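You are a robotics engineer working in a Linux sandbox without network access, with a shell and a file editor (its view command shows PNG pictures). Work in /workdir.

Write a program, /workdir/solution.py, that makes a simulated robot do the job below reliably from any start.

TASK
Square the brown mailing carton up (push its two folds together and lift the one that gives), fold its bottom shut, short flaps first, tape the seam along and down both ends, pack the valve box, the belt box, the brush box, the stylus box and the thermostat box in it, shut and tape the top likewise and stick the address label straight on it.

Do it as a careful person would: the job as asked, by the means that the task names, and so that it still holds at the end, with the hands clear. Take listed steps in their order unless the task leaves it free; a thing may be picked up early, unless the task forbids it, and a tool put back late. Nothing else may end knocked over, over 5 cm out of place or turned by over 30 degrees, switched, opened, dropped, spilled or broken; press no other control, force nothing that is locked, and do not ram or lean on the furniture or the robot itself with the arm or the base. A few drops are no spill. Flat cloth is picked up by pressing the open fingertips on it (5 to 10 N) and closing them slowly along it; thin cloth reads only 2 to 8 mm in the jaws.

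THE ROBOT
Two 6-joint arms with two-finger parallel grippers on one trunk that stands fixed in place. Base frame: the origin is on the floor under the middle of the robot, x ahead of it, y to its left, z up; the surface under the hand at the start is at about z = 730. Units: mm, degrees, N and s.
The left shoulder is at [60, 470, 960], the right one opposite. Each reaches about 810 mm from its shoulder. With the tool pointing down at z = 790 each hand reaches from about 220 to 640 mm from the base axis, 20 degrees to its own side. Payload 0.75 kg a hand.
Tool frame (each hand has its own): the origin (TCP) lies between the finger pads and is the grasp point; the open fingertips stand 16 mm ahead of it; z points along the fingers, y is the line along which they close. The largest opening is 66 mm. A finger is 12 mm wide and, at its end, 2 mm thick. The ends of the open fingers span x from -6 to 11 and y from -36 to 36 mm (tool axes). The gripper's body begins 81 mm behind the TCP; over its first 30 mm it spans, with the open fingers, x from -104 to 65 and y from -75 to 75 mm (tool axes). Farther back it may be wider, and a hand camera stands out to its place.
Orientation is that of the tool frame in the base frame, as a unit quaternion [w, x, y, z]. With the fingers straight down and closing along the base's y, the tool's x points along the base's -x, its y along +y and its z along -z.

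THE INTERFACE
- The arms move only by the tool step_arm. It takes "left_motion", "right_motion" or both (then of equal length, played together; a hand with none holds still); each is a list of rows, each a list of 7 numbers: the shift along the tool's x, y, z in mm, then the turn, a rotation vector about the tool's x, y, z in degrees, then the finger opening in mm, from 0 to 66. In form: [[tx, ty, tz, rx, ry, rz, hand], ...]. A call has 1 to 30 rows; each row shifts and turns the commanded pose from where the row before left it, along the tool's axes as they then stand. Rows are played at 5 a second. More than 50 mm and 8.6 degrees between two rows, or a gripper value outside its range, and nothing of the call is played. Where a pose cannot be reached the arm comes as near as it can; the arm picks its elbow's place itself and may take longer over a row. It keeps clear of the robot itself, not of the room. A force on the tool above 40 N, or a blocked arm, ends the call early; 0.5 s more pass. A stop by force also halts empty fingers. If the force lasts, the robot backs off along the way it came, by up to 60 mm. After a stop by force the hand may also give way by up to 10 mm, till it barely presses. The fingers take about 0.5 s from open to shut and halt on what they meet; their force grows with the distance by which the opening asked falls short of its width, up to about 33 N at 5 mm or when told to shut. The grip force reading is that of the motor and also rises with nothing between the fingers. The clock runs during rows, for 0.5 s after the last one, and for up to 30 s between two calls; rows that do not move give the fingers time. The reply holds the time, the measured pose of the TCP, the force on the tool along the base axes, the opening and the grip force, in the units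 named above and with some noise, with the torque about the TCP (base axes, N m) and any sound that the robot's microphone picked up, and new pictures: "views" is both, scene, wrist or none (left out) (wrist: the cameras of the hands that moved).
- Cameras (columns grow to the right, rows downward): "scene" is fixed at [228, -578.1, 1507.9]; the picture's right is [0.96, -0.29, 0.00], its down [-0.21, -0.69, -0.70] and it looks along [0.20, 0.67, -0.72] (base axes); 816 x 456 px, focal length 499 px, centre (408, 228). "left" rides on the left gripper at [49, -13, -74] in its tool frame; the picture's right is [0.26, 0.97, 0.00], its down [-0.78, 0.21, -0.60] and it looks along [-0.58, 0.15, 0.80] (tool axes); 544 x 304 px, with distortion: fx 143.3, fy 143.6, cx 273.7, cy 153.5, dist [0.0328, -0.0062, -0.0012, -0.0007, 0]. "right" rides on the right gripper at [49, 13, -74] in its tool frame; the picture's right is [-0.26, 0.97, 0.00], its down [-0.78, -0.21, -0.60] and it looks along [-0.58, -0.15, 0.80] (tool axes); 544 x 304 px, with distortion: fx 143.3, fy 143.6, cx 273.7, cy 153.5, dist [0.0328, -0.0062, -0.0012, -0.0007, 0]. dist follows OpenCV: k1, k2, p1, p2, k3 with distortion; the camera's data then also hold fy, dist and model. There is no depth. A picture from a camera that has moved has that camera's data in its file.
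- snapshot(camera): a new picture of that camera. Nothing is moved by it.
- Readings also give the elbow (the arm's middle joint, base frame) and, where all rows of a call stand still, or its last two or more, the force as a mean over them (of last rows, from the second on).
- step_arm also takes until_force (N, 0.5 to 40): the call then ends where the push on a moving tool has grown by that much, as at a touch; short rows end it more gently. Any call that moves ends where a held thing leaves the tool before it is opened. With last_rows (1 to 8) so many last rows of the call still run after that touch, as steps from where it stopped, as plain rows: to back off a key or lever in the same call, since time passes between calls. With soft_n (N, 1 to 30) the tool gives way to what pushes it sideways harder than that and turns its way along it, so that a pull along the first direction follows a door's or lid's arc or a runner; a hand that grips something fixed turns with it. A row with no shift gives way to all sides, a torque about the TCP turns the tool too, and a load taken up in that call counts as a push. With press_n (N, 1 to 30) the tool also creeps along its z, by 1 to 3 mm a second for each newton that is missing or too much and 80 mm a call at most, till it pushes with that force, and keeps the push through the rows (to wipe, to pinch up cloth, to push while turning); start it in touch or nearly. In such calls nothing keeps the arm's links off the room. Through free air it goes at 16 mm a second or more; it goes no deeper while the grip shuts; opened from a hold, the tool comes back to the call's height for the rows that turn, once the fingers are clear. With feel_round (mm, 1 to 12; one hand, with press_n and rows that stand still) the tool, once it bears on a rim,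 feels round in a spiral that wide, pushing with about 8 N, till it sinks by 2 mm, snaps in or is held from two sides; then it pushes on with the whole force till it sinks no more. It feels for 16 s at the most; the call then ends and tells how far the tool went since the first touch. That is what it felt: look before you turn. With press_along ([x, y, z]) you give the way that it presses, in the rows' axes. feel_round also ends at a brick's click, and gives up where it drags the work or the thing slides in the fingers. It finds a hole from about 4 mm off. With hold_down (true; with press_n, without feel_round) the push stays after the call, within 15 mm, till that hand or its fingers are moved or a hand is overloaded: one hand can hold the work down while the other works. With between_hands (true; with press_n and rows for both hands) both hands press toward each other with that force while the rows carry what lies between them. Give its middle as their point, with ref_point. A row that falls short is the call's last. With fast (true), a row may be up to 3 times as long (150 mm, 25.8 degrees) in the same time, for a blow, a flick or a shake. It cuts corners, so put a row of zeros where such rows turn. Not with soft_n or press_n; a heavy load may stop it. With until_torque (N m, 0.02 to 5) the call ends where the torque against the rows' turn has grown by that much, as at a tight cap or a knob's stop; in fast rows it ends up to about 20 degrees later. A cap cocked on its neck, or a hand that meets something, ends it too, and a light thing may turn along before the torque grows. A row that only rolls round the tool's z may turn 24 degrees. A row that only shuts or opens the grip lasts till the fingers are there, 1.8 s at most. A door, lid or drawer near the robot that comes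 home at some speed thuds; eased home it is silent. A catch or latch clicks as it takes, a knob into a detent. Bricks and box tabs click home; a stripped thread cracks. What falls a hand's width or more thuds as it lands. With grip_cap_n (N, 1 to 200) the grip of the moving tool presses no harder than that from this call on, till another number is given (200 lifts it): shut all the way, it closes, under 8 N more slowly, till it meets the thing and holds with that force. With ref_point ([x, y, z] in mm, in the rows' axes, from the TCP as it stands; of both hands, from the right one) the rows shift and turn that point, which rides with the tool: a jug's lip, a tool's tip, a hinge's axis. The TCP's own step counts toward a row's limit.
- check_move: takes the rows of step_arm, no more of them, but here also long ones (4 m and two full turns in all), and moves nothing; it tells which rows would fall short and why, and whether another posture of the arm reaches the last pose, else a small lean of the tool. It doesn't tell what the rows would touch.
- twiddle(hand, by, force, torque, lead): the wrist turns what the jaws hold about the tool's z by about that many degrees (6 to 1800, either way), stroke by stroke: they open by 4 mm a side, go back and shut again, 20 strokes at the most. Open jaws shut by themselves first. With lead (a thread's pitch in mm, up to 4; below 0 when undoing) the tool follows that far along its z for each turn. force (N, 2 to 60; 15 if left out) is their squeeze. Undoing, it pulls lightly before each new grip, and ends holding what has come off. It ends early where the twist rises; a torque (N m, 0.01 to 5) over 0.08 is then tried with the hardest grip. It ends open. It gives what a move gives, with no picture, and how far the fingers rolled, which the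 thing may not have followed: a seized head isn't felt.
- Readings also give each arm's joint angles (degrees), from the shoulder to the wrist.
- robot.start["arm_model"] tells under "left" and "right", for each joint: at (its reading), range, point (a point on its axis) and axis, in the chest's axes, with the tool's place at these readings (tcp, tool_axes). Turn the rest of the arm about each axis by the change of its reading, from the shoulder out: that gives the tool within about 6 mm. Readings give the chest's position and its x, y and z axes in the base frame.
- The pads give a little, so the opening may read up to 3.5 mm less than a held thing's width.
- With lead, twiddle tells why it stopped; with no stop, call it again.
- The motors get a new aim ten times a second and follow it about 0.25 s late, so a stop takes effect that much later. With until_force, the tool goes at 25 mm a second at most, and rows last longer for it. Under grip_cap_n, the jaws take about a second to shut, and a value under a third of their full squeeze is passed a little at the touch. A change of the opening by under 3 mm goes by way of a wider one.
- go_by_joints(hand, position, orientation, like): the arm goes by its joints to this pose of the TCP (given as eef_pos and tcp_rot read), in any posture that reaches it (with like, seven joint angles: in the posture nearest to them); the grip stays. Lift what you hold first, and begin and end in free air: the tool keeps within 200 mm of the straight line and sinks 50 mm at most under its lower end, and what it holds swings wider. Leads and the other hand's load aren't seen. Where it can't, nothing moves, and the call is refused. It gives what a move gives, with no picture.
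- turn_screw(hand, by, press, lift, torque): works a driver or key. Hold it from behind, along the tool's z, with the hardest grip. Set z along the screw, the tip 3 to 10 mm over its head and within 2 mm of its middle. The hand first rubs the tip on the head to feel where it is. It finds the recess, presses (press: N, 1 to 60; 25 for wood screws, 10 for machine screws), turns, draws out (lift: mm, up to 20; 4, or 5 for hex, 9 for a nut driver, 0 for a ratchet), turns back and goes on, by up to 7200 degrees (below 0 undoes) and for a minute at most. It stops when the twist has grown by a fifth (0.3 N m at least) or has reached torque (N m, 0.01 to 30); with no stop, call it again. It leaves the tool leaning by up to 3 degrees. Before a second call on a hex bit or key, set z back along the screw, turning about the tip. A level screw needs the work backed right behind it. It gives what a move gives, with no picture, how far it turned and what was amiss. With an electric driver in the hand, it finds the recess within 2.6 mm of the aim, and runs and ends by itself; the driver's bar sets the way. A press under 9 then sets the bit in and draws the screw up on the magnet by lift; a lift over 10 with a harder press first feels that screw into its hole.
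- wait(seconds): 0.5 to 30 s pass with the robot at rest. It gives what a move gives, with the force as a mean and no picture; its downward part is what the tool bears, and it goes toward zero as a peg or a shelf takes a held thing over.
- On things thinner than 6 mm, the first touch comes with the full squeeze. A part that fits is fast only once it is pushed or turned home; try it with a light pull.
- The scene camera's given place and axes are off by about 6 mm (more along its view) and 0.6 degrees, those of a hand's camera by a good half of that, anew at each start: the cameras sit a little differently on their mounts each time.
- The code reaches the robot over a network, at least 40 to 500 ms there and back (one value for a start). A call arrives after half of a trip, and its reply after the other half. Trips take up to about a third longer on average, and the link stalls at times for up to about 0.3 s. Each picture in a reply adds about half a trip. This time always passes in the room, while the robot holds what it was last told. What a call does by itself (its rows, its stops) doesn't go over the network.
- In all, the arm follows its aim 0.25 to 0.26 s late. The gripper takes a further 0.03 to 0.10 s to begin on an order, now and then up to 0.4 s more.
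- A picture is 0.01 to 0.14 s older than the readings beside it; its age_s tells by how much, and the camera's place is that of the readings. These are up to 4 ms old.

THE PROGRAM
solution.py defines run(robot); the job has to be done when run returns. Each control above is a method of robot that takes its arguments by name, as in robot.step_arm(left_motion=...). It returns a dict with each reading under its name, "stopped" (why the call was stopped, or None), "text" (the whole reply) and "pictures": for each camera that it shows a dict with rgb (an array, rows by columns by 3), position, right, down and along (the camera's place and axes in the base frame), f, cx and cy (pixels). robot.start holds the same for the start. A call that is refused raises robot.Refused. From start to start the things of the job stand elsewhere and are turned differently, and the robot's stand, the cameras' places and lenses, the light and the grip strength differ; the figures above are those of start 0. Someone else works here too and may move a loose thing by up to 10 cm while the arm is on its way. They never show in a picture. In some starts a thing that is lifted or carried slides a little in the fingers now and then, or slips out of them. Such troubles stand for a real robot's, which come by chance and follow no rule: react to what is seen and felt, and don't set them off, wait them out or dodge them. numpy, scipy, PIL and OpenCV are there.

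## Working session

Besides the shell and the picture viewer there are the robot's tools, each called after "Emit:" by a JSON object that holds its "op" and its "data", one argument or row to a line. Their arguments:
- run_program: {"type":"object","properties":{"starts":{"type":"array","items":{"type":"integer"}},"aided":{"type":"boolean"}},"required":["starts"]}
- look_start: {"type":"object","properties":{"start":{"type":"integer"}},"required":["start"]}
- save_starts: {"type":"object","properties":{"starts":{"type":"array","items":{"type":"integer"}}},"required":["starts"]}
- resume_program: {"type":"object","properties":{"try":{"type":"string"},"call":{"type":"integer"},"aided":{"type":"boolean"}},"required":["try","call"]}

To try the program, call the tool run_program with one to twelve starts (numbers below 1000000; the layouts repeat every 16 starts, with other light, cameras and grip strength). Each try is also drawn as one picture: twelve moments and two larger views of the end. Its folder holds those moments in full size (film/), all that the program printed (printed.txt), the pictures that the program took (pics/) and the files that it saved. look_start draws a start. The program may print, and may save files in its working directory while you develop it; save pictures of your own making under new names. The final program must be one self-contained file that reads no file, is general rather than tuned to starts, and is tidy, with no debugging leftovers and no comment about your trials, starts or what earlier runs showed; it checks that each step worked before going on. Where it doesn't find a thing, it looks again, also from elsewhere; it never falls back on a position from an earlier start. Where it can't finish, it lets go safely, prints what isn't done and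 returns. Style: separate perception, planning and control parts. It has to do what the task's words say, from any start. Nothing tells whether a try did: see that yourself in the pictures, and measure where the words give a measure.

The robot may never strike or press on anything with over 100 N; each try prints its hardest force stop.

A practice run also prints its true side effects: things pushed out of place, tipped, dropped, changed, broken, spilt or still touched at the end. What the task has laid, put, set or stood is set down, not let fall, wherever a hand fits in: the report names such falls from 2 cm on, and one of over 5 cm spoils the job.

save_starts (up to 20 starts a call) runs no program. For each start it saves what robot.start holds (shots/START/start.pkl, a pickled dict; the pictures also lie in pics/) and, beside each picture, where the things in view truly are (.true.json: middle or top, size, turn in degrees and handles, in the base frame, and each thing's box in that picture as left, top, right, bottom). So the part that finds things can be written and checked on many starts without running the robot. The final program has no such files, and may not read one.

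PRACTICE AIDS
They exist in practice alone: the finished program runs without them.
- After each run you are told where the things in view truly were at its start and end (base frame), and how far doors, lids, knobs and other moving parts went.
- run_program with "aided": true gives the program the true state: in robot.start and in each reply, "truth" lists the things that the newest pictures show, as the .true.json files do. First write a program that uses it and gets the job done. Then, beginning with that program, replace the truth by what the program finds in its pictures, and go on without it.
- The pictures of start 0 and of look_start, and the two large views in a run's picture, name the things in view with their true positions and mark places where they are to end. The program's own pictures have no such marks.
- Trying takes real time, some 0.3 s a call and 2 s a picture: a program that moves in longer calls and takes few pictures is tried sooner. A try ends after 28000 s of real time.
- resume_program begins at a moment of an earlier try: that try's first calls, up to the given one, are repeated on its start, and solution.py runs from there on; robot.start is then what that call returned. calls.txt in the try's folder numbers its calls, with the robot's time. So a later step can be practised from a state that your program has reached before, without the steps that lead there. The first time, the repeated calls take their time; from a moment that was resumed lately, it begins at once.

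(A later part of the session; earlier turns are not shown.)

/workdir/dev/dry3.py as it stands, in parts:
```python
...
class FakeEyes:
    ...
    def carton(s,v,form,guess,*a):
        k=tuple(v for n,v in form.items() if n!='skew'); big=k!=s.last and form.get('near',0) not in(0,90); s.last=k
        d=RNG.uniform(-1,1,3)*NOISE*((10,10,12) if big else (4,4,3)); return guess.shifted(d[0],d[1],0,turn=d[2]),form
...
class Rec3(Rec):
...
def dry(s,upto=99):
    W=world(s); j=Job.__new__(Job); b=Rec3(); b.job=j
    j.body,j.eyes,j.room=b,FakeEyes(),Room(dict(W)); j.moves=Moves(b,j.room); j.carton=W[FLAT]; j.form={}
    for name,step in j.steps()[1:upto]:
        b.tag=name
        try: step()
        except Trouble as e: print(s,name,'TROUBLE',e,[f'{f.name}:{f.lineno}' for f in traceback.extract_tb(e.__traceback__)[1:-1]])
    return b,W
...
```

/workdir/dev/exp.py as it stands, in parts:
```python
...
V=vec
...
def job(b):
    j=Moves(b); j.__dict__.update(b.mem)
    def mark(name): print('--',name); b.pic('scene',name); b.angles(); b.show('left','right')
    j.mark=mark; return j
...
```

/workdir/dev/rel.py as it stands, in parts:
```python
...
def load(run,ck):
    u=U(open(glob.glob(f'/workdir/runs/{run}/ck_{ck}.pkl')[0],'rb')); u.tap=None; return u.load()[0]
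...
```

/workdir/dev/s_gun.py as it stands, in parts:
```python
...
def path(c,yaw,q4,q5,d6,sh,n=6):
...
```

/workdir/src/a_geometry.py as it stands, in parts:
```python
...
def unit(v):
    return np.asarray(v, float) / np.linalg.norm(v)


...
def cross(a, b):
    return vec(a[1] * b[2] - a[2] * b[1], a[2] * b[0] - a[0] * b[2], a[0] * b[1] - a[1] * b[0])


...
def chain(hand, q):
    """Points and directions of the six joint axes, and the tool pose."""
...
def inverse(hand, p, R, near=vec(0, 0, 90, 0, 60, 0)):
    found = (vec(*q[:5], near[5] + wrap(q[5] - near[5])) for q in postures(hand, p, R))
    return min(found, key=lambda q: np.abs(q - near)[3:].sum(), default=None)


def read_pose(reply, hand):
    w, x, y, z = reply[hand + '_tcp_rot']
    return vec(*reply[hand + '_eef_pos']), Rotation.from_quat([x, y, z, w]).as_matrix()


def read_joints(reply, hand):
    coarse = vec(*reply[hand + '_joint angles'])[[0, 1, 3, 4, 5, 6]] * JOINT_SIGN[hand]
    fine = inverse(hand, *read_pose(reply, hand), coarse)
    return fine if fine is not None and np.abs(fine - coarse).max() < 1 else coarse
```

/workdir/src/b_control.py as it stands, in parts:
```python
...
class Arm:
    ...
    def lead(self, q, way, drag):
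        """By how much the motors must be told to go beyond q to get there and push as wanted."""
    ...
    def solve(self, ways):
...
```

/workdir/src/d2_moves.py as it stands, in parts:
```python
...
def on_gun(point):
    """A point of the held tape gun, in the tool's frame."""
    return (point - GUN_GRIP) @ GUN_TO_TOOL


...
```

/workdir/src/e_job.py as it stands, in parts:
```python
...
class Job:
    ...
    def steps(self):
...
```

```bash
cd /workdir; cat src/d1_layout.py; cat dev/dry3.py dev/t_stiff4.py dev/rel.py dev/calls.py dev/gunhand.py; cat solution.py
```

```text
# ======================================================================================
# Planning, part 1: where on the table the carton is worked on
# ======================================================================================

def ring(us, vs, z):
    """Points about 25 mm apart round a level rectangle."""
    along, across = (np.linspace(*ends, 2 + int(ends[1] - ends[0]) // 25) for ends in (us, vs))
    return np.vstack([block(along, vs, [z]), block(us, across, [z])])


class Station:
    """What a part of the job asks of the carton's place, in the carton's frame: the points that carton and hands
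    sweep, those that need the table under them, and the places that the wrists must reach."""

    def __init__(self, x, y, yaw, swept, resting, wrists):
        self.wish, self.swept, self.resting, self.wrists = Place((x, y, TABLE_Z), yaw), np.vstack(swept), resting, wrists


SQUARING = Station(380, -80, -90,
                   [ring((-215, 190), (-131, 131), 0), ring((-302, -190), (-31, 31), 18), ring((-345, -190), (-75, 75), 55),
                    ring((190, 225), (-31, 31), 5), ring((190, 309), (-50, 50), 58), ring((190, 327), (-75, 75), 90)],
                   block((-190, 190), (-85, 85), [0]), [('right', (-30, 0, 310))])
PACKING = Station(360, 55, -76,
                  [ring((-150, 140), (-90, 90), 0), ring((-200, 113), (-90, 90), 30), ring((113, 285), (-109, -43), 40),
                   ring((113, 333), (-112, 57), 65), ring((-293, 250), (-50, 50), 72), ring((-113, 113), (-152, 152), 95)],
                  block((-60, 60), (-70, 70), [0]), [('right', (99, -58, 440)), ('left', (6, 0, 400)), ('left', (-149, 175, 400))])
TAPING = Station(385, -30, -57,
                 [ring((-125, 125), (-90, 90), 0), ring((-165, 165), (-40, 40), 65), ring((-240, 230), (-50, 50), 92)],
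                 np.vstack([block((-113, 113), [0], [0]), block((-60, 60), (-80, 80), [0])]),
                 [('right', (-257, -193, 309)), ('left', (-143, 166, 410)), ('right', (262, 0, 320))])


def distance(points, place, low, high):
    """How far points lie outside a block; negative inside it."""
    beyond = np.maximum(low - place.local(points), place.local(points) - high)
    return np.linalg.norm(np.maximum(beyond, 0), axis=-1) + np.minimum(beyond.max(-1), 0)


GRIPPER = np.vstack([block((-6, 11), (-35, 0, 35), [16]), block((-15, 15), (-75, 0, 75), (-111, -81)),
                     block((-104, -60), (-21, 21), (-128, -92)), block([65], (-25, 25), (-111, -66)),
                     block((-28, 28), (-28, 28), (-140, -190, -235))])


class Room:
    """The table and what stands on it: `things` maps shapes to places, `carton` is the block that the carton fills."""

    def __init__(self, things):
        self.things, self.carton = things, None
        self.carried = {hand: np.zeros((0, 3)) for hand in SIDE}

    def blocks(self):
        things = self.things
        return [(Place(TABLE_Z * Z, 0), (-400, -700, -100), (175, 700, 103)),       # the robot's stand
                (things[TABLE], (415, -820, -50), (700, -200, 60)),                 # the cluttered back of the table
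                (things[TABLE], (490, -820, -50), (700, -390, 290)),
                (things[LABEL], (-36, -60, -120), (86, 60, 3)), (things[LABEL], (-57, -38, -20), (0, 38, 3)),
                (things[GUN], (-14, -62, -50), (153, 63, 56)), (things[GUN], (-157, -29, -50), (0, -6, 44)),
                (things[BOARD], (-100, -150, -50), (100, 150, 9)),
                *((things[shape], vec(*BOXES[name]) * (-0.5, -0.5, -1), vec(*BOXES[name]) * (0.5, 0.5, 1))
                  for name, shape in BOX_SHAPES.items() if shape in things)]

    def strain(self, station, origins, yaw):
        """For an array of origins: by how much the station lacks room, table and reach there."""
        def spread(points):
            return origins[:, None] + np.asarray(points, float) @ rz(yaw).T

        swept = spread(station.swept)
        lacks = [20 - distance(swept, *solid).min(1) for solid in self.blocks()]
        lacks.append(-self.things[TABLE].local(spread(station.resting))[..., 0].min(1))
        lacks += [0.6 * (np.linalg.norm(spread([wrist])[:, 0] - shoulder(hand), axis=1) - 545) for hand, wrist in station.wrists]
        return np.linalg.norm(np.maximum(lacks, 0), axis=0)

    def choose(self, station):
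        """The place near the wished one that suits the station best."""
        wish = best = station.wish
        for step in (24, 8, 3):
            span = np.arange(-3, 4) * step
            origins, options = best.origin + block(span, span, [0]), []
            for turned in best.yaw + span / 6:
                cost = (self.strain(station, origins, turned) ** 2 + (np.linalg.norm(origins - wish.origin, axis=1) / 10) ** 2
                        + ((turned - wish.yaw) / 1.5) ** 2)
                options.append((cost.min(), Place(origins[cost.argmin()], turned)))
            best = min(options, key=lambda option: option[0])[1]
        return best

    def shortfall(self, station, place, best):
        """By how much the place is worse than the best one."""
        here, there = (self.strain(station, p.origin[None], p.yaw)[0] for p in (place, best))
        return here - there

    def detour(self, flat, goal):
        """The place by way of which the flat carton slides to the goal with the least rubbing on other things."""
        def cost(via):
            path = [a.toward(b, share) for a, b in ((flat, via), (via, goal)) for share in np.linspace(0.1, 1, 8)]
            points = np.array([place.origin + ring((-190, 190), (-131, 131), 4) @ place.R.T for place in path])
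            rubbing = sum((np.maximum(10 - distance(points, *solid).min(1), 0) ** 2).sum() for solid in self.blocks())
            return rubbing + flat.gap(via) + via.gap(goal)

        middle = flat.toward(goal, 0.5)
        return min((Place(middle.origin + shift, flat.toward(goal, share).yaw)
                    for shift in block((0, -25, -50, 20), (0, 25, 50, 80, -25), [0]) for share in (0.5, 0.1, 1)), key=cost)

    def leeway(self, moving, **joints):
        """How near the moving arms come to anything, the other arm included, in this posture."""
        clouds = {}
        for hand, q in joints.items():
            points, _, tcp, R = chain(hand, q)
            forearm = np.linspace(points[2], points[3], 5) - 30 * Z
            clouds[hand] = np.vstack([tcp + np.vstack([GRIPPER, self.carried[hand]]) @ R.T, forearm])
        points = np.vstack([clouds[hand] for hand in moving])
        return min(points[:, 2].min() - TABLE_Z, np.linalg.norm(clouds['left'][:, None] - clouds['right'], axis=2).min() - 15,
                   *(distance(points, *solid).min() for solid in self.blocks() + [self.carton] if solid))

    def route(self, starts, goals):
        """The legs of a swing that keeps clear: straight if that will do, else with the arms raised on the way."""
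        def posture(a, b, share):
            return {**starts, **{hand: a[hand] + share * (b[hand] - a[hand]) for hand in goals}}

        def raised(joints, by):
            return {hand: np.maximum(joints[hand] - vec(0, by, 0, 0, 0, 0), JOINT_LOW + 20 * vec(0, 1, 0, 0, 0, 0)) for hand in goals}

        def spare(joints):
            """The leeway beyond what is asked, which grows with the distance from the swing's ends."""
            asked = (leeway + 0.25 * min(np.linalg.norm(forward(hand, joints[hand])[0] - forward(hand, end[hand])[0]) for hand in goals)
                     for end, leeway in ends)
            return self.leeway(goals, **joints) - min(42, *asked)

        ends, options = [(end, self.leeway(goals, **end)) for end in (starts, {**starts, **goals})], []
        for first, last in (0, 0), (12, 0), (0, 12), (15, 15), (30, 10), (10, 30), (30, 30), (45, 45):
            legs = [raised(starts, first)] * (first > 0) + [raised(goals, last)] * (last > 0) + [goals]
            options.append((min(spare(posture(a, b, share)) for a, b in zip([starts] + legs, legs)
                                for share in np.linspace(0, 1, 3 + int(max(np.abs(b[h] - a[h]).max() for h in goals) / 8))), legs))
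            if options[-1][0] >= -5:
                break
        return max(options, key=lambda option: option[0])[1]
from dry2 import *
import exp
RNG=np.random.default_rng(int(os.environ.get('SEED',0))); NOISE=float(os.environ.get('NOISE',0))
exp.print=print0=lambda *a,**k:None
class FakeEyes:
    def shoot(s,*c): return []
    last=None
    def carton(s,v,form,guess,*a):
        k=tuple(v for n,v in form.items() if n!='skew'); big=k!=s.last and form.get('near',0) not in(0,90); s.last=k
        d=RNG.uniform(-1,1,3)*NOISE*((10,10,12) if big else (4,4,3)); return guess.shifted(d[0],d[1],0,turn=d[2]),form
    def find(s,v,shape,guess,*a): return guess
    def confirm(s,v,shape,place): return place
    def __getattr__(s,k): return lambda *a,**kw: True
class Rec3(Rec):
    carton=property(lambda s:s.job.room.carton and (s.job.room.carton[0],s.job.room.carton[1:]))
    def width(s,h): return 22 if h=='right' else BOXES[s.tag.split()[2]][1]-2 if s.tag.startswith('pack') else 0
def dry(s,upto=99):
    W=world(s); j=Job.__new__(Job); b=Rec3(); b.job=j
    j.body,j.eyes,j.room=b,FakeEyes(),Room(dict(W)); j.moves=Moves(b,j.room); j.carton=W[FLAT]; j.form={}
    for name,step in j.steps()[1:upto]:
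        b.tag=name
        try: step()
        except Trouble as e: print(s,name,'TROUBLE',e,[f'{f.name}:{f.lineno}' for f in traceback.extract_tb(e.__traceback__)[1:-1]])
    return b,W
def report(b,W,margin=12):
    out={}; things=dict(W)
    for tag,where,swing,rec,carton in b.log:
        if tag.startswith('pack'): things.pop(BOX_SHAPES[tag.split()[2]],None)
        B=Room(things).blocks(); names=['slab','back','leaflet','feeder','label','gun','handle','board']+['box']*5; w={}
        for h,(P,Q,moving) in rec.items():
            if not moving: continue
            P=P.reshape(-1,3)
            for n,(p,lo,hi) in list(zip(names,B))+([('carton',(carton[0],*carton[1]))] if swing and carton else []):
                if (n in('gun','handle') and (where.startswith(('take_gun','put_gun')))) or (n in ('label','feeder') and where.startswith('take_label')) or (n=='board' and where.startswith('pick')): continue
                d=distance(P,p,lo,hi).min()
                if d<margin+6*swing: w[h[0]+':'+n]=d
            if Q[:,2].min()<38: w[h[0]+':q3']=Q[:,2].min()
            if np.abs(Q[:,4]).min()<8 and not swing: w[h[0]+':q5']=np.abs(Q[:,4]).min()
            if np.abs(Q[:,[3,5]]).max()>174: w[h[0]+':lim']=180-np.abs(Q[:,[3,5]]).max()
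            if np.abs(np.diff(Q,axis=0)).max()>18: w[h[0]+':step']=-np.abs(np.diff(Q,axis=0)).max()
        gap=min(np.linalg.norm(l[:,None]-r[None],axis=2).min() for l,r in zip(rec['left'][0],rec['right'][0]))
        if gap<20+10*swing: w['hands']=gap
        for k,d in w.items(): key=(tag.replace(' the','').replace(' ','_')[:14],where.split(':')[0]+'~'*swing,k); out[key]=min(out.get(key,999),d)
    return out
if __name__=='__main__':
    allw={}
    for s in map(int,sys.argv[1:]) if sys.argv[1:] else range(16):
        b,W=dry(s)
        for k,d in report(b,W).items(): allw.setdefault(k,[]).append(f'{s}={d:.0f}')
    print('time',b.t)
    for k,v in allw.items(): print(*k,*v)
import sys; sys.path.insert(0,'/workdir/dev')
from full import *
L=pickle.load(open(f'/workdir/runs/063_start0/log.pkl','rb')); cmd={}; D=[]; h='left'
for r in L:
    kw=r.get('kw',{})
    if r.get('call')=='go_by_joints':
        w,x,y,z=kw['orientation']; cmd[kw['hand']]=(V(*kw['position']),Rotation.from_quat([x,y,z,w]).as_matrix())
    if r.get('call')=='step_arm' and h+'_motion' in kw:
        p,R=cmd[h]
        for row in kw[h+'_motion']: p=p+R@row[:3]; R=R@rot(row[3:6])
        cmd[h]=p,R; q=read_joints(r,h); qc=inverse(h,p,R,q)
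        if h+'_mean force' not in r: continue
        pts,axes,tcp,Rm=chain(h,q); F=V(*r[h+'_mean force']); tip=tcp+Rm@FINGERTIP
        J=np.cross(axes,(tip-pts)/1000); sag=Arm(h).lead(q,Way(tcp,Rm),np.zeros(6)); D.append((q,qc-q-sag,J,F,tip,V(*r[h+'_moment'])))
pickle.dump(D,open('st4.pkl','wb'))
if __name__=='__main__':
  for k,(q,dq,J,F,tip,M) in enumerate(D):
    if k%22==0: print('q',q.round())
    if k<44: print(k%22,'dq',dq.round(1),'JtF',(-J@F).round(1),'F',F.round(),'tip',tip.round(1))
"""rel.py RUN ck n..: measured hand poses in the true carton frame"""
import sys; sys.path.insert(0,'/workdir/dev')
from full import *
def load(run,ck):
    u=U(open(glob.glob(f'/workdir/runs/{run}/ck_{ck}.pkl')[0],'rb')); u.tap=None; return u.load()[0]
if __name__=='__main__':
  run,ck,*ns=sys.argv[1:]; job=load(run,ck); L=pickle.load(open(glob.glob(f'/workdir/runs/{run}/log.pkl')[0],'rb')); T={}
  for r in L:
    now={t['name']:t for t in r.get('truth',[])}; T.update(now)
    if str(r['n']) in ns and 'left_eef_pos' in r:
        p,f=true_carton(T); rim=p.shifted(0,0,182 if T['brown mailing carton']['centre'][2]>830 else 103)
        print(r['n'],fmt(p),{k:round(v) for k,v in f.items()},'believed',fmt(job.carton))
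        for h in SIDE:
            q=read_joints(r,h)+job.body.arms[h].offset; tcp,R=forward(h,q); Rl=rim.R.T@R
            print('  ',h,'tip',rim.local(tcp+R@FINGERTIP),'z',(Rl[:,2]*100).round(),'x',(Rl[:,0]*100).round(),'F',rim.R.T@V(*r[h+'_force']),'M',(rim.R.T@V(*r[h+'_moment'])*100).round(),'q',q.round())
"""calls.py RUNGLOB from to [thing]: per-call truth"""
import sys; sys.path.insert(0,'/workdir/dev')
from full import *
L=pickle.load(open(glob.glob(f'/workdir/runs/{sys.argv[1]}/log.pkl')[0],'rb')); T={}
a,b=map(int,sys.argv[2:4]); extra=sys.argv[4:]
for r in L:
    now={t['name']:t for t in r.get('truth',[])}; T.update(now)
    if a<=r['n']<=b and r.get('call') not in('snapshot','wait'):
        kw=r.get('kw',{}); o=[r['n'],''.join(k[0] for k in kw if k.endswith('motion'))+str(max([len(v) for k,v in kw.items() if k.endswith('motion')]+[0]))]
        try:
            p,f=true_carton({**T}); o+=[fmt(p)+('' if 'brown mailing carton' in now else '?'),'z%.0f'%T['brown mailing carton']['centre'][2],*[f'{v:.0f}' for v in f.values()]]
        except Exception as e: pass
        for h in SIDE:
            if h+'_motion' in kw: o+=[h[0],V(*r[h+'_eef_pos']).round().astype(int),V(*r[h+'_force']).round().astype(int),r[h+'_grip_width']]
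        for e in extra:
            o+=[(t['centre'],t['yaw']) for n,t in now.items() if e in n]
        print(*o,r.get('heard',''),r.get('stopped') or '')
"""gunhand.py RUN from to: true gun pose in the measured tool frame"""
import sys; sys.path.insert(0,'/workdir/dev')
from rel import *
def show(run,a,b):
  job=load(run,1); L=pickle.load(open(glob.glob(f'/workdir/runs/{run}/log.pkl')[0],'rb'))
  for r in L:
    now={t['name']:t for t in r.get('truth',[])}
    if a<=r['n']<=b and 'red tape gun' in now and 'right_eef_pos' in r and 15<r['right_grip_width']<28:
        t=now['red tape gun']; q=read_joints(r,'right')+job.body.arms['right'].offset; tcp,R=forward('right',q)
        g=lambda p:GUN_TO_TOOL@((V(*p)-tcp)@R)+GUN_GRIP
        c,h=g(t['centre']),g(t['handles'][0]); d=c-h
        print(r['n'],'centre',c.round(),'handle',h.round(),'pivot %.0f twist %.0f'%(np.degrees(np.arcsin(d[2]/np.linalg.norm(d))),bearing(d)),'gravity',(GUN_TO_TOOL@-R[2]*100).round(),r['right_grip_width'],r['right_gripper_force'],q.round())
if __name__=='__main__': show(sys.argv[1],*map(int,sys.argv[2:4]))
import sys; sys.path.insert(0,'/workdir/dev')
from exp import *
def run(robot):
    b=Dev(robot,0)
    try:
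        for x,y,yaw,pitch in (540,135,-90,55),(520,155,10,52),(280,160,-100,55),(330,175,20,85):
            R=pointing(yaw,pitch); w=lambda z,*f:Way(V(x,y,730+z),R,0,V(*f) if f else NO_FORCE,FINGERTIP)
            b.swing(0,left=inverse('left',w(150).tcp,R)); b.move(left=w(20)); b.move(left=[w(4),w(3,0,0,-3)],speed=5)
            for f in (0,0,-3),(0,0,-5),(0,0,-7),(0,0,-9),(0,0,-7),(0,0,-5),(0,0,-3),(0,0,-7),(2,0,-7),(4,0,-7),(2,0,-7),(-2,0,-7),(-4,0,-7),(-2,0,-7),(0,0,-7),(0,1.5,-7),(0,3,-7),(0,1.5,-7),(0,-1.5,-7),(0,-3,-7),(0,-1.5,-7),(0,0,-3):
                try: b.move(left=w(3,*f),still=3)
                except Trouble as e: print(e); b.move(left=w(30)); b.anchor('left'); b.move(left=w(4),speed=5)
            b.move(left=w(150))
    finally: pickle.dump(b.robot.log,open('log.pkl','wb'))
```

```bash
cd /workdir/dev; cat > t_stiff5.py <<'E'
import sys; sys.path.insert(0,'/workdir/dev')
from full import *
D=pickle.load(open('st4.pkl','rb'))
for p in range(4):
    S=D[22*p:22*p+22]; out=[]
    tau=[];dq=[]
    for q,d,J,F,tip,M in S:
        pts,axes,tcp,R=chain('left',q)
        t=-(np.cross(axes,(tcp-pts)/1000)@F+axes@M); tau.append(t); dq.append(d)
    tau=np.array(tau);dq=np.array(dq)
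    for j in range(6):
        A=np.c_[np.radians(dq[:,j]),np.ones(len(dq))]; c,res,*_=np.linalg.lstsq(A,tau[:,j],rcond=None)
        out.append(f'K{j+1}={c[0]:.0f}({np.ptp(dq[:,j]):.1f}° rms {np.std(A@c-tau[:,j]):.2f} off {c[1]:.2f})')
    print(S[0][0].round(),*out)
E
python3 t_stiff5.py
```

```text
[-25.  54.  71. -41.  47.  95.] K1=76(4.2° rms 0.36 off 0.06) K2=225(1.0° rms 0.77 off -1.38) K3=44(1.0° rms 1.41 off 1.89) K4=45(3.0° rms 0.18 off 0.11) K5=64(2.7° rms 0.36 off -0.13) K6=6(0.6° rms 0.09 off 0.08)
[ -47.   47.   89.   61.   34. -103.] K1=82(3.7° rms 0.32 off 0.08) K2=253(0.9° rms 0.59 off -1.66) K3=199(1.1° rms 0.84 off 0.64) K4=34(2.4° rms 0.22 off -0.21) K5=75(1.9° rms 0.27 off -0.23) K6=-5(1.0° rms 0.09 off -0.04)
[-39.  29. 131. -83.  29. 143.] K1=79(3.2° rms 0.30 off 0.02) K2=253(0.5° rms 0.35 off -1.36) K3=206(1.2° rms 0.51 off -0.19) K4=26(2.3° rms 0.13 off -0.06) K5=87(1.8° rms 0.18 off -0.29) K6=1(1.2° rms 0.08 off 0.04)
[-51.  31. 111.  11.  34. -76.] K1=81(3.5° rms 0.26 off 0.10) K2=230(0.5° rms 0.74 off -0.72) K3=207(0.6° rms 0.55 off 0.08) K4=42(2.2° rms 0.14 off 0.02) K5=53(1.7° rms 0.18 off -0.02) K6=-6(0.9° rms 0.08 off 0.01)
```

```bash
cd /workdir/dev; cat dry2.py; cat > t_kdiff.py <<'E'
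from dry3 import *
import exp
KN=np.radians(vec(80,245,210,38,66,10.4)); KO=exp.STIFFNESS.copy()
OUT={}
_play=Rec3.play
def play(s,steps,*a,**k):
    fr=[f for f in traceback.extract_stack() if f.filename.endswith('d2_moves.py') and f.name not in('both','enter','approach','park','roll')]
    for h,st in steps.items():
        q,w=st[-1]
        if np.linalg.norm(w.push)>0.1:
            pts,axes,tcp,R=chain(h,q); J=np.cross(axes,(tcp+R@w.at-pts)/1000)
            Co=J.T@(np.radians(J/KO[:,None]))*1000; Cn=J.T@(np.radians(J/KN[:,None]))*1000
            n=unit(w.push); d=Co@w.push; f=n@d/(n@Cn@n); Fn=np.linalg.solve(Cn,d)
            c=s.job.carton.R
            OUT.setdefault((s.tag[:22],fr[-1].lineno,h[0]),[]).append(np.r_[w.push@c,Fn@c,f,(d-Cn@(f*n))@c,n@Cn@n])
    return _play(s,steps,*a,**k)
Rec3.play=play
for s in (0,5,9): dry(s)
for k,v in OUT.items():
    v=np.mean(v,0); print(*k,'old',v[:3],'same-command force',v[3:6].round(),'f %.0f'%v[6],'lat',v[7:10].round(),'C %.2f'%v[10])
E
python3 t_kdiff.py
```

```text
import sys
from exp import *
def capsule(a,b,r):
    d=unit(b-a); e=unit(cross(d,V(.1,.2,1))); f=cross(d,e)
    return [a+(b-a)*t+r*k for t in (.1,.4,.7,.95) for k in (e,-e,f,-f)]
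TIP=lambda g:np.array([(x,s*(g/2+y),z) for s in(1,-1) for x,y,z in((-6,1,16),(11,1,16),(-10,20,-45),(24,20,-45))],float)
GUNP=on_gun(np.vstack([drum(38,11,52,(4,54))[::3],block((-157,-25),(-28,-6),(14,44)),drum(141,-48,12,(2,56))[::8]]))
class Rec(Body):
    def __init__(s):
        s.arms={h:Arm(h) for h in SIDE}; s.sounds=['rip']*9; s.log=[]; s.reply={}; s.t=0; s.tag=''
        for h,a in s.arms.items(): a.q=PARK[h]; a.aim=Way(*forward(h,a.q))
    def play(s,steps,still=0,**o):
        n=max(map(len,steps.values())); s.t+=(n+still)/5+.7; st=traceback.extract_stack(); swing=st[-2].name=='swing'
        fr=[f for f in st if f.filename.endswith(('moves.py','job.py','dry2.py','dry3.py')) and f.name not in('both','enter','approach','park','roll','play','travel')][-1]
        rec={}
        for h,a in s.arms.items():
            S=steps.get(h,[(a.q,a.aim)]); S=S+S[-1:]*(n-len(S)); P=[]; q0=a.q
            for q,w in S:
                if h in steps and w.grip is not None: a.grip=w.grip
                po,ax,p,R=chain(h,q); loc=np.vstack([HAND,TIP(a.grip)]+([GUNP] if h=='right' and a.load[0]>.4 else []))
                P.append(np.vstack([p+loc@R.T,capsule(po[2],po[3],28)]))
            a.q,a.aim=S[-1]; rec[h]=(np.array(P),np.array([q0]+[q for q,_ in S]),h in steps)
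        s.log.append((s.tag,f'{fr.name}:{fr.lineno}',swing,rec,s.carton))
    def joints(s,h): return s.arms[h].q
    def width(s,h): return 22
    def force(s,h): return NO_FORCE
    def wait(s,seconds): s.t+=seconds
def up(p,z): return p.shifted(0,0,z)
def sequence(b,W,flat,spot,pack,tape):
    m=Moves(b)
    def look(p,half,z,shape): b.carton=(p,shape); m.gaze(left=p.point(-half,0,z),right=p.point(half,0,z))
    B=lambda u,v,z:(V(-u,-v,0),V(u,v,z))
    b.carton=None; b.tag='slide'; look(flat,100,0,B(190,131,12))
    if flat.gap(spot)>5: m.slide_flat(flat,spot); look(spot,100,0,B(190,131,12))
    b.tag='square'; m.square_up(spot); t=spot.shifted(-85,0,0); look(t,113,100,B(118,131,167))
    b.tag='stand'; m.stand_on_head(t,pack); look(pack,113,120,B(113,83,263))
    for rim,loaded in ((182,False),(103,True)):
        b.tag=f'flaps{rim}'; r=up(pack,rim); m.flare_long_flaps(r); look(pack,113,rim*.6,B(113,150,rim+81))
        if loaded:
            for n in BOXES: b.tag='pack'; m.pack(n,up(W[BOX_SHAPES[n]],BOXES[n][2]),r)
            b.tag=f'flaps{rim}'; look(pack,113,rim*.6,B(113,150,rim+81))
        m.fold_short_flaps(r,loaded); look(pack,113,rim*.6,B(113,150,rim+60))
        m.fold_long_flaps(r,loaded); look(pack,113,rim*.6,B(113,83,rim+55))
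        b.tag=f'carry{rim}'; m.carry(pack,tape,loaded); look(tape,113,rim*.6,B(113,83,rim+55))
        b.tag=f'gun{rim}'; m.take_gun(up(W[GUN],29)); b.tag=f'tape{rim}'; m.hold_shut(up(tape,rim)); b.carton=(tape,B(113,83,rim)); m.tape(up(tape,rim))
        b.tag=f'gun{rim}'; m.put_gun_back(); look(tape,113,rim*.6,B(113,83,rim))
        b.tag=f'back{rim}'
        if loaded: m.carry(tape,pack,True); look(pack,113,60,B(113,83,103))
        else: m.turn_over(tape,pack); look(pack,113,60,B(113,83,184))
    b.tag='label'; m.take_label(W[LABEL]); m.lay_label(pack.shifted(0,-41,104.5)); m.park()
def world(s):
    rigs,casts,pl=pickle.load(open(f'/workdir/dev/rig{s}.pkl','rb'))
    return {k:Place(*p) for k,p in zip([FLAT,TABLE,LABEL,GUN,*BOX_SHAPES.values(),BOARD],pl)}
def report(b,W,margin=15,only=None):
    O={'slab':(Place(V(0,0,730),0),V(-400,-700,60),V(170,700,103)),'feeder':(W[LABEL],V(-34,-60,-75),V(86,60,3)),'label':(W[LABEL],V(-57,-38,-1),V(0,38,1)),
       'gun':(W[GUN],V(-14,-62,0),V(153,63,60)),'handle':(W[GUN],V(-157,-29,0),V(0,-6,44)),'board':(W[BOARD],V(-100,-150,0),V(100,150,9)),
       'leaflet':(W[TABLE],V(445,-810,0),V(600,-400,330)),'cloth':(W[TABLE],V(410,-380,0),V(570,-210,60)),'table':(W[TABLE],V(0,-1170,-40),V(700,0,0))}
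    for n,sz in BOXES.items(): O[n]=(W[BOX_SHAPES[n]],V(*sz)*(-.5,-.5,0),V(*sz)*(.5,.5,1))
    out={}; gone=False
    for tag,where,swing,rec,carton in b.log:
        gone|=tag=='pack'; w={}
        for h,(P,Q,moving) in rec.items():
            if not moving: continue
            P=P.reshape(-1,3)
            for n,(p,lo,hi) in {**O,**({'carton':(carton[0],*carton[1])} if swing and carton else {})}.items():
                if (n in BOXES and gone) or (n in('gun','handle') and tag[:3] in('gun','tap')) or (n in ('label','feeder') and where.startswith('take_label')) or (n=='table' and where.startswith(('square','slide','take_gun','put_gun','pack'))): continue
                d=boxdist(p.local(P),lo,hi)
                if d<margin+20*swing: w[h[0]+':'+n]=d
            if Q[:,2].min()<45: w[h[0]+':q3']=Q[:,2].min()
            if np.abs(Q[:,4]).min()<10 and not swing: w[h[0]+':q5']=np.abs(Q[:,4]).min()
            if np.abs(Q[:,[3,5]]).max()>170: w[h[0]+':lim']=180-np.abs(Q[:,[3,5]]).max()
            if np.abs(np.diff(Q,axis=0)).max()>16: w[h[0]+':step']=-np.abs(np.diff(Q,axis=0)).max()
        gap=min(np.linalg.norm(l[:,None]-r[None],axis=2).min() for l,r in zip(rec['left'][0],rec['right'][0]))
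        if gap<30+20*swing: w['hands']=gap
        for k,d in w.items(): key=(tag,where+'~'*swing,k); out[key]=min(out.get(key,999),d)
    return out
def claims(b,tags,place,top=100):
    P=np.vstack([place.local(P.reshape(-1,3)) for tag,where,swing,rec,c in b.log if tag in tags and not swing for P,Q,mv in rec.values() if mv])
    for lo,hi in((-20,20),(20,50),(50,65),(65,82),(82,103)):
        for side in(-1,1):
            S=P[(P[:,2]>=lo)&(P[:,2]<hi)&(P[:,0]*side>0)]
            if len(S): print('   ',tags[0],'z',hi,'u',S[:,0].min().round(),S[:,0].max().round(),'v',S[:,1].min().round(),S[:,1].max().round())
if __name__=='__main__':
    W=world(0); b=Rec(); spot=Place(V(390,-70,730),-90); pack=Place(V(370,60,730),-75); tape=Place(V(385,-30,730),-57)
    sequence(b,W,spot,spot,pack,tape); print(b.t)
    for k,d in report(b,W).items(): print(*k,round(d))
    claims(b,['square'],spot); claims(b,['flaps103','label'],pack); claims(b,['tape103'],tape)
    b=Rec(); b.carton=None; m=Moves(b); b.tag='c'; m.carry(pack,pack,True); claims(b,['c'],pack);b.tag='t'; m.turn_over(pack,pack); claims(b,['t'],pack); b.tag='s'; m.stand_on_head(pack,pack); claims(b,['s'],pack)
square the carton up 100 l old [ 0.  0. -4.] same-command force [-1. -0. -3.] f 4 lat [-1.  0. -0.] C 1.54
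square the carton up 100 r old [ 0.  0. -4.] same-command force [ 1. -0. -4.] f 4 lat [1. 0. 0.] C 1.19
square the carton up 103 l old [ 0.3 -0.2 -4. ] same-command force [-0. -1. -3.] f 5 lat [ 1. -0.  1.] C 1.65
square the carton up 103 r old [ 0.3 -0.2 -4. ] same-command force [ 1. -1. -3.] f 5 lat [0. 0. 1.] C 1.36
square the carton up 129 l old [ 0.  0. -5.] same-command force [-1. -0. -4.] f 5 lat [-1.  0.  0.] C 1.24
square the carton up 131 l old [ 4.  0. -4.] same-command force [ 7. -1. -5.] f 10 lat [ 2. -1.  2.] C 0.98
square the carton up 131 r old [-10.  -0.   0.] same-command force [-20.   0.  -2.] f 20 lat [ 0. -1. -1.] C 1.46
square the carton up 135 l old [ 0.4  0.  -4. ] same-command force [-0. -1. -4.] f 5 lat [-0. -1. -0.] C 1.26
square the carton up 135 r old [-1. -0.  0.] same-command force [-2. -0. -0.] f 2 lat [ 0. -0. -0.] C 1.56
square the carton up 136 r old [-1. -0. -4.] same-command force [-0. -1. -4.] f 5 lat [ 1. -0. -0.] C 1.30
square the carton up 139 r old [ 0.  0. -4.] same-command force [ 1. -0. -3.] f 4 lat [1. 1. 0.] C 2.01
stand it on its top fl 165 l old [7.  0.  0.7] same-command force [13.  0.  0.] f 13 lat [ 0. -0. -1.] C 1.40
stand it on its top fl 165 r old [-7.  -0.   0.7] same-command force [-12.  -0.   0.] f 12 lat [-0. -2. -1.] C 1.37
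stand it on its top fl 166 l old [6.9 1.2 0.7] same-command force [12.  1.  1.] f 12 lat [ 0. -2. -1.] C 0.88
stand it on its top fl 166 r old [-6.9 -1.2  0.7] same-command force [-13.  -2.   1.] f 13 lat [-0. -1. -1.] C 1.73
stand it on its top fl 168 l old [6.9 1.2 0.7] same-command force [11.  1.  1.] f 12 lat [ 0. -2. -1.] C 0.89
stand it on its top fl 168 r old [-6.9 -1.2  0.7] same-command force [-13.  -2.   1.] f 13 lat [ 0. -1. -1.] C 1.74
spread the long bottom 217 l old [ 0.   0.9 -0.4] same-command force [-1.  1. -1.] f 2 lat [-0.  0.  0.] C 3.16
spread the long bottom 217 r old [-0.  -0.9 -0.4] same-command force [-0. -2. -0.] f 2 lat [-1. -0.  1.] C 3.88
spread the long bottom 218 l old [-0.   1.  -1.1] same-command force [-1.  1. -1.] f 3 lat [-1.  1.  1.] C 2.61
spread the long bottom 218 r old [ 0.  -1.  -1.1] same-command force [ 0. -2. -1.] f 2 lat [-1. -1.  1.] C 3.28
spread the long bottom 219 l old [ 0.   0.9 -1.8] same-command force [-1.  1. -2.] f 3 lat [-2.  2.  1.] C 2.42
spread the long bottom 219 r old [-0.  -0.9 -1.8] same-command force [ 1. -2. -2.] f 3 lat [-1. -2.  1.] C 2.89
fold the short bottom  240 l old [-3.3 -0.  -2.3] same-command force [-7.  1. -1.] f 6 lat [-2.  5.  2.] C 2.32
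fold the short bottom  240 r old [ 3.7  0.  -1.5] same-command force [ 7.  1. -1.] f 7 lat [1. 5. 4.] C 2.92
fold the long bottom f 269 l old [-0.   0.8 -5.9] same-command force [-3.  1. -6.] f 7 lat [-3.  3.  0.] C 1.83
fold the long bottom f 269 r old [ 0.  -0.8 -5.9] same-command force [ 3. -2. -6.] f 7 lat [ 2. -0.  0.] C 2.42
tape the bottom 197 l old [7.  0.  0.7] same-command force [13.  0.  0.] f 12 lat [ 0. -1. -1.] C 1.11
tape the bottom 197 r old [-7.  -0.   0.7] same-command force [-16.   1.   1.] f 15 lat [-0.  1. -0.] C 2.22
tape the bottom 198 l old [6.2 3.2 0.7] same-command force [5. 3. 2.] f 8 lat [-0.  0.  1.] C 0.90
tape the bottom 198 r old [-6.2 -3.2  0.7] same-command force [-15.  -4.   4.] f 15 lat [-2.  5.  6.] C 3.99
tape the bottom 282 l old [  0.   0. -12.] same-command force [ -4.   1. -10.] f 12 lat [-2.  3.  0.] C 2.09
tape the bottom 412 r old [-5.5 -0.   0. ] same-command force [-8.  2. -2.] f 8 lat [ 0. -1. -2.] C 6.36
tape the bottom 413 r old [-5.5 -0.   0. ] same-command force [-8.  2. -2.] f 8 lat [-0. -0. -2.] C 6.37
tape the bottom 415 r old [-5.5 -0.   0. ] same-command force [-8.  2. -2.] f 8 lat [ 0. -0. -2.] C 6.39
tape the bottom 416 r old [-1.  0.  0.] same-command force [-2.  0. -0.] f 1 lat [-0. -0. -0.] C 6.46
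tape the bottom 417 r old [-1.  0.  0.] same-command force [-2.  0. -0.] f 1 lat [-0. -0. -0.] C 6.46
tape the bottom 419 r old [-1.  0. -9.] same-command force [-1. -5. -7.] f 10 lat [-4. -3.  0.] C 2.72
tape the bottom 420 r old [-1.  0. -9.] same-command force [-1. -5. -8.] f 10 lat [-6. -3.  1.] C 2.68
tape the bottom 422 l old [  0.   0. -10.] same-command force [ -6.   2. -12.] f 15 lat [-4.  8.  0.] C 2.21
tape the bottom 423 r old [-0.5  0.  -9. ] same-command force [-0. -5. -8.] f 10 lat [-6. -4.  0.] C 2.63
tape the bottom 424 r old [ 0.  0. -8.] same-command force [ 1. -7. -9.] f 12 lat [-4. -6. -0.] C 2.70
tape the bottom 425 r old [ 0.  0. -7.] same-command force [  2.  -8. -10.] f 12 lat [ 1. -8.  0.] C 3.45
tape the bottom 426 r old [ 0.   0.  -2.5] same-command force [ 1. -3. -4.] f 4 lat [ 2. -4.  0.] C 4.62
tape the bottom 429 r old [ 5.  -0.  -2.5] same-command force [ 8. -0. -5.] f 9 lat [-2. -1. -4.] C 4.19
tape the bottom 431 r old [ 5. -0. -3.] same-command force [ 9. -1. -6.] f 10 lat [-3. -2. -4.] C 4.05
tape the bottom 432 r old [ 5. -0. -3.] same-command force [ 9. -1. -6.] f 10 lat [-3. -3. -4.] C 4.12
tape the bottom 434 r old [ 4. -0. -3.] same-command force [ 6.  1. -5.] f 8 lat [-1. -0. -2.] C 4.64
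turn the carton over 181 l old [7.  0.  0.7] same-command force [6. 0. 2.] f 7 lat [-0.  1.  1.] C 0.85
turn the carton over 181 r old [-7.  -0.   0.7] same-command force [-14.   3.   3.] f 14 lat [1. 5. 6.] C 3.71
turn the carton over 182 l old [ 6.2 -3.2  0.7] same-command force [12. -6. -1.] f 12 lat [-1. -2. -2.] C 1.47
turn the carton over 182 r old [-6.2  3.2  0.7] same-command force [-13.   8.  -0.] f 14 lat [ 0.  1. -1.] C 2.18
turn the carton over 185 l old [ 6.2 -3.2  0.7] same-command force [11. -6. -1.] f 12 lat [-1. -2. -2.] C 1.55
turn the carton over 185 r old [-6.2  3.2  0.7] same-command force [-13.   8.  -0.] f 13 lat [ 0.  1. -1.] C 2.20
spread the long top fl 217 l old [ 0.   0.9 -0.4] same-command force [-1.  1. -1.] f 2 lat [-0.  0.  0.] C 3.03
spread the long top fl 217 r old [-0.  -0.9 -0.4] same-command force [-0. -2. -0.] f 2 lat [-1. -0.  1.] C 4.04
spread the long top fl 218 l old [-0.   1.  -1.1] same-command force [-1.  1. -1.] f 3 lat [-1.  1.  1.] C 2.33
spread the long top fl 218 r old [ 0.  -1.  -1.1] same-command force [ 0. -2. -1.] f 2 lat [-1. -1.  1.] C 3.32
spread the long top fl 219 l old [-0.  -0.2 -2. ] same-command force [-1. -1. -2.] f 2 lat [-1.  0. -0.] C 2.40
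spread the long top fl 219 r old [ 0.   0.2 -2. ] same-command force [ 1.  0. -2.] f 2 lat [0. 1. 0.] C 1.79
fold the short top fla 240 l old [-2.6  0.  -3.1] same-command force [-5.  1. -2.] f 5 lat [-2.  4.  2.] C 2.30
fold the short top fla 240 r old [ 3.6  0.  -1.8] same-command force [ 7.  1. -1.] f 6 lat [2. 5. 3.] C 3.05
fold the long top flap 263 l old [  0.   0. -12.] same-command force [ -4.  -3. -14.] f 16 lat [-1. -4.  0.] C 1.68
fold the long top flap 269 r old [-0.  -1.3 -8.9] same-command force [ 3. -4. -8.] f 10 lat [ 1. -2.  0.] C 2.18
fold the long top flap 269 l old [ 0.   1.3 -8.9] same-command force [-4.  1. -8.] f 11 lat [-3.  4.  1.] C 1.62
tape the top 197 l old [ 6.  -0.   0.3] same-command force [10. -0. -0.] f 10 lat [ 0. -2. -1.] C 1.27
tape the top 197 r old [-6.   0.   0.3] same-command force [-13.   0.  -1.] f 12 lat [-0. -0. -1.] C 2.22
tape the top 198 l old [5.3 2.7 0.3] same-command force [5. 3. 1.] f 7 lat [-0.  0.  0.] C 1.18
tape the top 198 r old [-5.3 -2.7  0.3] same-command force [-13.  -4.   2.] f 13 lat [-2.  4.  4.] C 3.98
tape the top 282 l old [  0.   0. -12.] same-command force [ -4.   1. -10.] f 12 lat [-2.  1.  0.] C 1.97
tape the top 412 r old [-5.5 -0.   0. ] same-command force [-9.  1. -2.] f 8 lat [-0. -2. -3.] C 6.49
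tape the top 413 r old [-5.5 -0.   0. ] same-command force [-9.  2. -2.] f 8 lat [ 0. -1. -3.] C 6.42
tape the top 415 r old [-5.5 -0.   0. ] same-command force [-8.  2. -2.] f 8 lat [ 0. -1. -3.] C 6.39
tape the top 416 r old [-1.  0.  0.] same-command force [-2.  0. -0.] f 1 lat [ 0. -0. -0.] C 6.36
tape the top 417 r old [-1.  0.  0.] same-command force [-1.  0. -0.] f 1 lat [-0. -0. -0.] C 6.37
tape the top 419 r old [-1.  0. -9.] same-command force [-1. -4. -8.] f 10 lat [-4. -2.  0.] C 2.53
tape the top 420 r old [-1.  0. -9.] same-command force [-1. -4. -8.] f 10 lat [-4. -2.  0.] C 2.53
tape the top 422 l old [  0.   0. -10.] same-command force [ -6.   1. -11.] f 14 lat [-3.  6.  0.] C 2.05
tape the top 423 r old [-0.5  0.  -9. ] same-command force [-0. -4. -8.] f 10 lat [-4. -3.  0.] C 2.53
tape the top 424 r old [ 0.  0. -8.] same-command force [ 1. -5. -9.] f 11 lat [-2. -4.  0.] C 2.62
tape the top 425 r old [ 0.  0. -7.] same-command force [ 2. -7. -9.] f 12 lat [ 3. -8.  0.] C 3.32
tape the top 426 r old [ 0.   0.  -2.5] same-command force [ 1. -3. -4.] f 4 lat [ 2. -4.  0.] C 4.49
tape the top 429 r old [ 5.  -0.  -2.5] same-command force [ 9. -1. -5.] f 10 lat [-2. -2. -5.] C 4.43
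tape the top 431 r old [ 5. -0. -3.] same-command force [ 9. -1. -6.] f 10 lat [-3. -3. -4.] C 4.31
tape the top 432 r old [ 5. -0. -3.] same-command force [ 9. -1. -6.] f 10 lat [-3. -3. -4.] C 4.38
tape the top 434 r old [ 4. -0. -3.] same-command force [ 6.  0. -5.] f 8 lat [-1. -1. -2.] C 4.90
stick the label on 197 l old [ 6.  -0.   0.3] same-command force [6. 0. 1.] f 7 lat [-0.  0.  0.] C 1.18
stick the label on 197 r old [-6.   0.   0.3] same-command force [-13.   3.   2.] f 13 lat [0. 5. 4.] C 3.98
stick the label on 198 l old [ 5.4 -2.5  0.3] same-command force [ 9. -5. -0.] f 10 lat [-1. -2. -1.] C 1.22
stick the label on 198 r old [-5.4  2.5  0.3] same-command force [-11.   6.  -0.] f 12 lat [-0.  0. -1.] C 2.47
stick the label on 475 l old [ 0.  0. -8.] same-command force [-2. -0. -7.] f 8 lat [-1.  1.  0.] C 1.46
```

```bash
cd /workdir/dev; cat > t_gunmass.py <<'E'
from rel import *
import exp
KN=np.radians(vec(80,265,227,38,66,10.4))
rows=[]
for run in ['061_start0','062_start4','062_start12','062_start9']:
  L=pickle.load(open(glob.glob(f'/workdir/runs/{run}/log.pkl')[0],'rb')); cmd={}; h='right'; T={}
  for r in L:
    kw=r.get('kw',{}); T.update({t['name']:t for t in r.get('truth',[])})
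    if r.get('call')=='go_by_joints':
        w,x,y,z=kw['orientation']; cmd[kw['hand']]=(V(*kw['position']),Rotation.from_quat([x,y,z,w]).as_matrix())
    if r.get('call')=='step_arm' and h+'_motion' in kw and h in cmd:
        p,R=cmd[h]
        for row in kw[h+'_motion']: p=p+R@row[:3]; R=R@rot(row[3:6])
        cmd[h]=p,R
        if r.get('stopped'): cmd[h]=read_pose(r,h); continue
        q=read_joints(r,h); qc=inverse(h,p,R,q)
        if qc is None or not 20<r['right_grip_width']<23 or abs(q[4])<9: continue
        pts,axes,tcp,Rm=chain(h,q)
        if (tcp+Rm@on_gun(GUN_ROLLER))[2]<775: continue
        a=Arm(h); w=Way(tcp,Rm); exp.STIFFNESS=KN
        s0=a.lead(q,w,np.zeros(6)); a.load=(1.0,on_gun(GUN_MASS)); s1=a.lead(q,w,np.zeros(6))-s0
        print(run[4:],r['n'],q.round(),'dq-sag',(qc-q-s0).round(1),'per kg',s1.round(1),'Fz',r['right_force'][2])
E
python3 t_gunmass.py | awk '{k=$1; n[k]++; if(n[k]<5||(n[k]>17&&n[k]<28))print}' | head -50
```

```text
start0 160 [ -20.   10.  104.   59.   88. -159.] dq-sag [ 0.2 -1.6  0.9  1.  -0.1 -0.6] per kg [ 0.  -0.9 -0.8  2.1  0.3 -2.8] Fz -3.4
start0 162 [  0. -25. 106.  -2. -11.   4.] dq-sag [ 0.4 -1.5  0.1  2.2 -1.7 -2.2] per kg [ 0.  -0.9 -1.2 -0.2 -1.7 -0.8] Fz -1.3
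start0 163 [ 22.  -2. 116. -29. -28.  37.] dq-sag [ 0.8 -0.2  0.   2.5 -0.6 -2.4] per kg [ 0.  -1.1 -1.1  0.5 -1.5 -0.2] Fz -0.5
start0 164 [ 28.   3. 125. -11. -39.  20.] dq-sag [ 0.6  0.3 -0.6  1.4 -1.  -1.8] per kg [ 0.  -1.1 -1.1  0.2 -1.6 -0.2] Fz 0.6
start0 192 [ -20.   10.  103.   59.   88. -161.] dq-sag [-0.2  0.2 -0.6  1.3 -0.1 -1.1] per kg [ 0.  -0.9 -0.8  2.2  0.3 -2.9] Fz -5.2
start0 415 [ -20.   11.  103.   59.   88. -161.] dq-sag [-0.1 -1.5  1.   1.1  0.2 -0.7] per kg [ 0.  -0.9 -0.8  2.2  0.3 -2.9] Fz -3.3
start0 417 [ -0. -26. 106.   1. -11.  -0.] dq-sag [-0.1 -0.9 -0.4 -0.7 -0.8  1.1] per kg [ 0.  -0.9 -1.2 -0.2 -1.7 -0.8] Fz -2.6
start0 418 [ 24.   3. 127. -10. -42.  18.] dq-sag [-0.3 -0.1  0.5 -0.5 -1.   0.6] per kg [ 0.  -1.1 -1.   0.2 -1.6 -0.3] Fz -0.2
start0 419 [ 29.  13. 131.  -3. -55.  11.] dq-sag [ 0.4  0.2  0.5  0.7 -1.3 -0.9] per kg [ 0.  -1.1 -0.9  0.  -1.7 -0.3] Fz -0.3
start0 420 [ 29.  19. 132.  -1. -62.  10.] dq-sag [ 0.4 -0.2  0.4  0.4 -0.5 -0.4] per kg [ 0.  -1.1 -0.8 -0.  -1.7 -0.3] Fz 0.1
start0 421 [ 30.  19. 132.  -1. -61.  10.] dq-sag [ 0.1 -1.5  0.4  0.  -0.2  0.2] per kg [ 0.  -1.  -0.8 -0.  -1.6 -0.3] Fz -10.0
start0 425 [ 34.   7. 129.   4. -46.   8.] dq-sag [ 0.3 -1.7 -0.9  0.3 -0.1 -0.4] per kg [ 0.  -1.1 -1.  -0.1 -1.6 -0.3] Fz -10.5
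start0 426 [ 39.   7. 129.  11. -47.   3.] dq-sag [ 0.1 -0.7 -0.4 -0.1 -0.4 -0.3] per kg [ 0.  -1.1 -1.  -0.3 -1.6 -0.3] Fz -4.6
start0 427 [ 47.   9. 127.  20. -48.  -7.] dq-sag [ 1.3  1.3  0.6  0.9  0.8 -2.2] per kg [ 0.  -1.1 -1.  -0.6 -1.6 -0.5] Fz 10.4
start4 172 [ -19.   10.  107.   52.   90. -172.] dq-sag [-0.5 -1.3  0.4  0.9  0.6 -0.7] per kg [ 0.  -0.8 -0.7  2.1  0.4 -2.9] Fz -5.4
start4 175 [ 26.   2. 110. -34. -25.  34.] dq-sag [ 0.2 -0.1  0.3  0.4 -0.7 -0.1] per kg [ 0.  -1.1 -1.2  0.4 -1.4 -0.7] Fz -1.1
start4 176 [ 31.   8. 118. -18. -36.  18.] dq-sag [ 0.4  0.1  0.2  0.4 -0.8 -0.3] per kg [ 0.  -1.1 -1.1  0.3 -1.6 -0.7] Fz -0.8
start4 177 [ 31.  11. 120. -15. -42.  15.] dq-sag [ 0.2 -0.1  0.  -0.  -0.5 -0.1] per kg [ 0.  -1.1 -1.   0.2 -1.6 -0.7] Fz -1.0
start4 196 [ 73.  13.  92.  62. -36. -66.] dq-sag [-0.3 -1.7  0.2 -0.6  0.3  0. ] per kg [ 0.  -1.2 -1.1 -1.8 -0.9 -1.4] Fz -3.4
start4 201 [ -19.   10.  107.   52.   90. -172.] dq-sag [-0.4  0.2  0.3  0.9  0.6 -0.3] per kg [ 0.  -0.8 -0.7  2.1  0.4 -2.9] Fz -1.9
start12 168 [ -27.   -5.  125.   57.   88. -172.] dq-sag [ 0.1 -1.1  0.4  1.  -0.2 -0.3] per kg [ 0.  -0.7 -0.7  2.1  0.5 -3. ] Fz -3.9
start12 170 [ -0. -25. 104.  -6. -12.   6.] dq-sag [ 0.5 -1.  -0.5  4.6 -0.6 -5.2] per kg [ 0.  -0.9 -1.2 -0.2 -1.7 -0.9] Fz -3.9
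start12 171 [ 24.  -2. 115. -26. -27.  33.] dq-sag [ 0.2  0.2  0.1  0.3 -0.7 -0. ] per kg [ 0.  -1.1 -1.2  0.5 -1.5 -0.3] Fz -0.4
start12 172 [ 28.   4. 123. -11. -39.  18.] dq-sag [ 0.5  0.4  0.2  1.2 -1.4 -1.2] per kg [ 0.  -1.1 -1.1  0.2 -1.6 -0.4] Fz -0.3
start12 412 [ -27.   -3.  122.   57.   88. -171.] dq-sag [ 0.2 -1.1  0.9  1.1 -0.4 -0.7] per kg [ 0.  -0.7 -0.7  2.1  0.5 -3. ] Fz -5.7
start12 414 [  0. -24. 103.  -6. -11.   5.] dq-sag [ 0.5 -1.1 -0.   4.1 -1.4 -4. ] per kg [ 0.  -0.9 -1.2 -0.2 -1.7 -0.9] Fz -6.2
start12 415 [ 24.   5. 123. -17. -41.  22.] dq-sag [ 0.1  1.   0.2  0.5 -1.9 -0.4] per kg [ 0.  -1.1 -1.1  0.4 -1.6 -0.4] Fz -0.3
start12 416 [ 29.  15. 128.  -8. -55.  13.] dq-sag [ 0.5  0.9 -0.2  0.9 -1.2 -0.8] per kg [ 0.  -1.1 -0.9  0.1 -1.7 -0.4] Fz -0.3
start12 417 [ 29.  20. 128.  -7. -60.  12.] dq-sag [ 0.8  0.9 -0.3  0.8 -1.2 -0.6] per kg [ 0.  -1.1 -0.9  0.1 -1.7 -0.4] Fz 0.2
start12 418 [ 29.  21. 128.  -6. -60.  12.] dq-sag [ 0.6  0.8 -1.1  0.7 -0.7 -0.9] per kg [ 0.  -1.1 -0.9  0.1 -1.7 -0.4] Fz -1.0
start12 422 [ 34.  10. 125.  -2. -46.  10.] dq-sag [ 0.3 -0.7 -1.2  0.4 -0.8 -0. ] per kg [ 0.  -1.1 -1.  -0.  -1.6 -0.4] Fz -10.5
start12 423 [ 39.  10. 125.   5. -46.   6.] dq-sag [ 0.5 -0.4 -0.1  0.5 -1.  -0.5] per kg [ 0.  -1.1 -1.  -0.2 -1.7 -0.4] Fz -7.5
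start12 424 [ 47.  11. 125.  14. -46.  -5.] dq-sag [ 1.1  1.6 -0.6  1.  -0.4 -1.5] per kg [ 0.  -1.1 -1.  -0.5 -1.6 -0.7] Fz 4.2
start12 431 [ 47.   8. 127.  16. -47.  -6.] dq-sag [ 0.5 -0.6 -0.3  0.8 -1.3 -0.5] per kg [ 0.  -1.1 -1.  -0.5 -1.6 -0.6] Fz -6.8
start9 151 [-14.   6. 117.  56.  88. 171.] dq-sag [-0.1 -1.1  0.7  1.2  0.  -0.7] per kg [ 0.  -0.8 -0.7  2.2  0.6 -3.3] Fz -4.1
start9 153 [  2. -24. 103.  -4. -11.   9.] dq-sag [ 0.2 -1.1 -0.3  2.7 -0.7 -3.4] per kg [ 0.  -0.9 -1.2 -0.1 -1.7 -0.6] Fz -3.4
start9 154 [  2. -24. 103.  -6. -11.   4.] dq-sag [ 0.2 -1.2 -0.1  3.  -1.  -4.2] per kg [ 0.  -0.9 -1.2 -0.2 -1.7 -1. ] Fz -2.8
start9 155 [ 26.  -1. 114. -29. -27.  34.] dq-sag [ 0.1  0.3  0.1  1.2 -1.2 -0.9] per kg [ 0.  -1.1 -1.2  0.5 -1.5 -0.5] Fz -0.8
```

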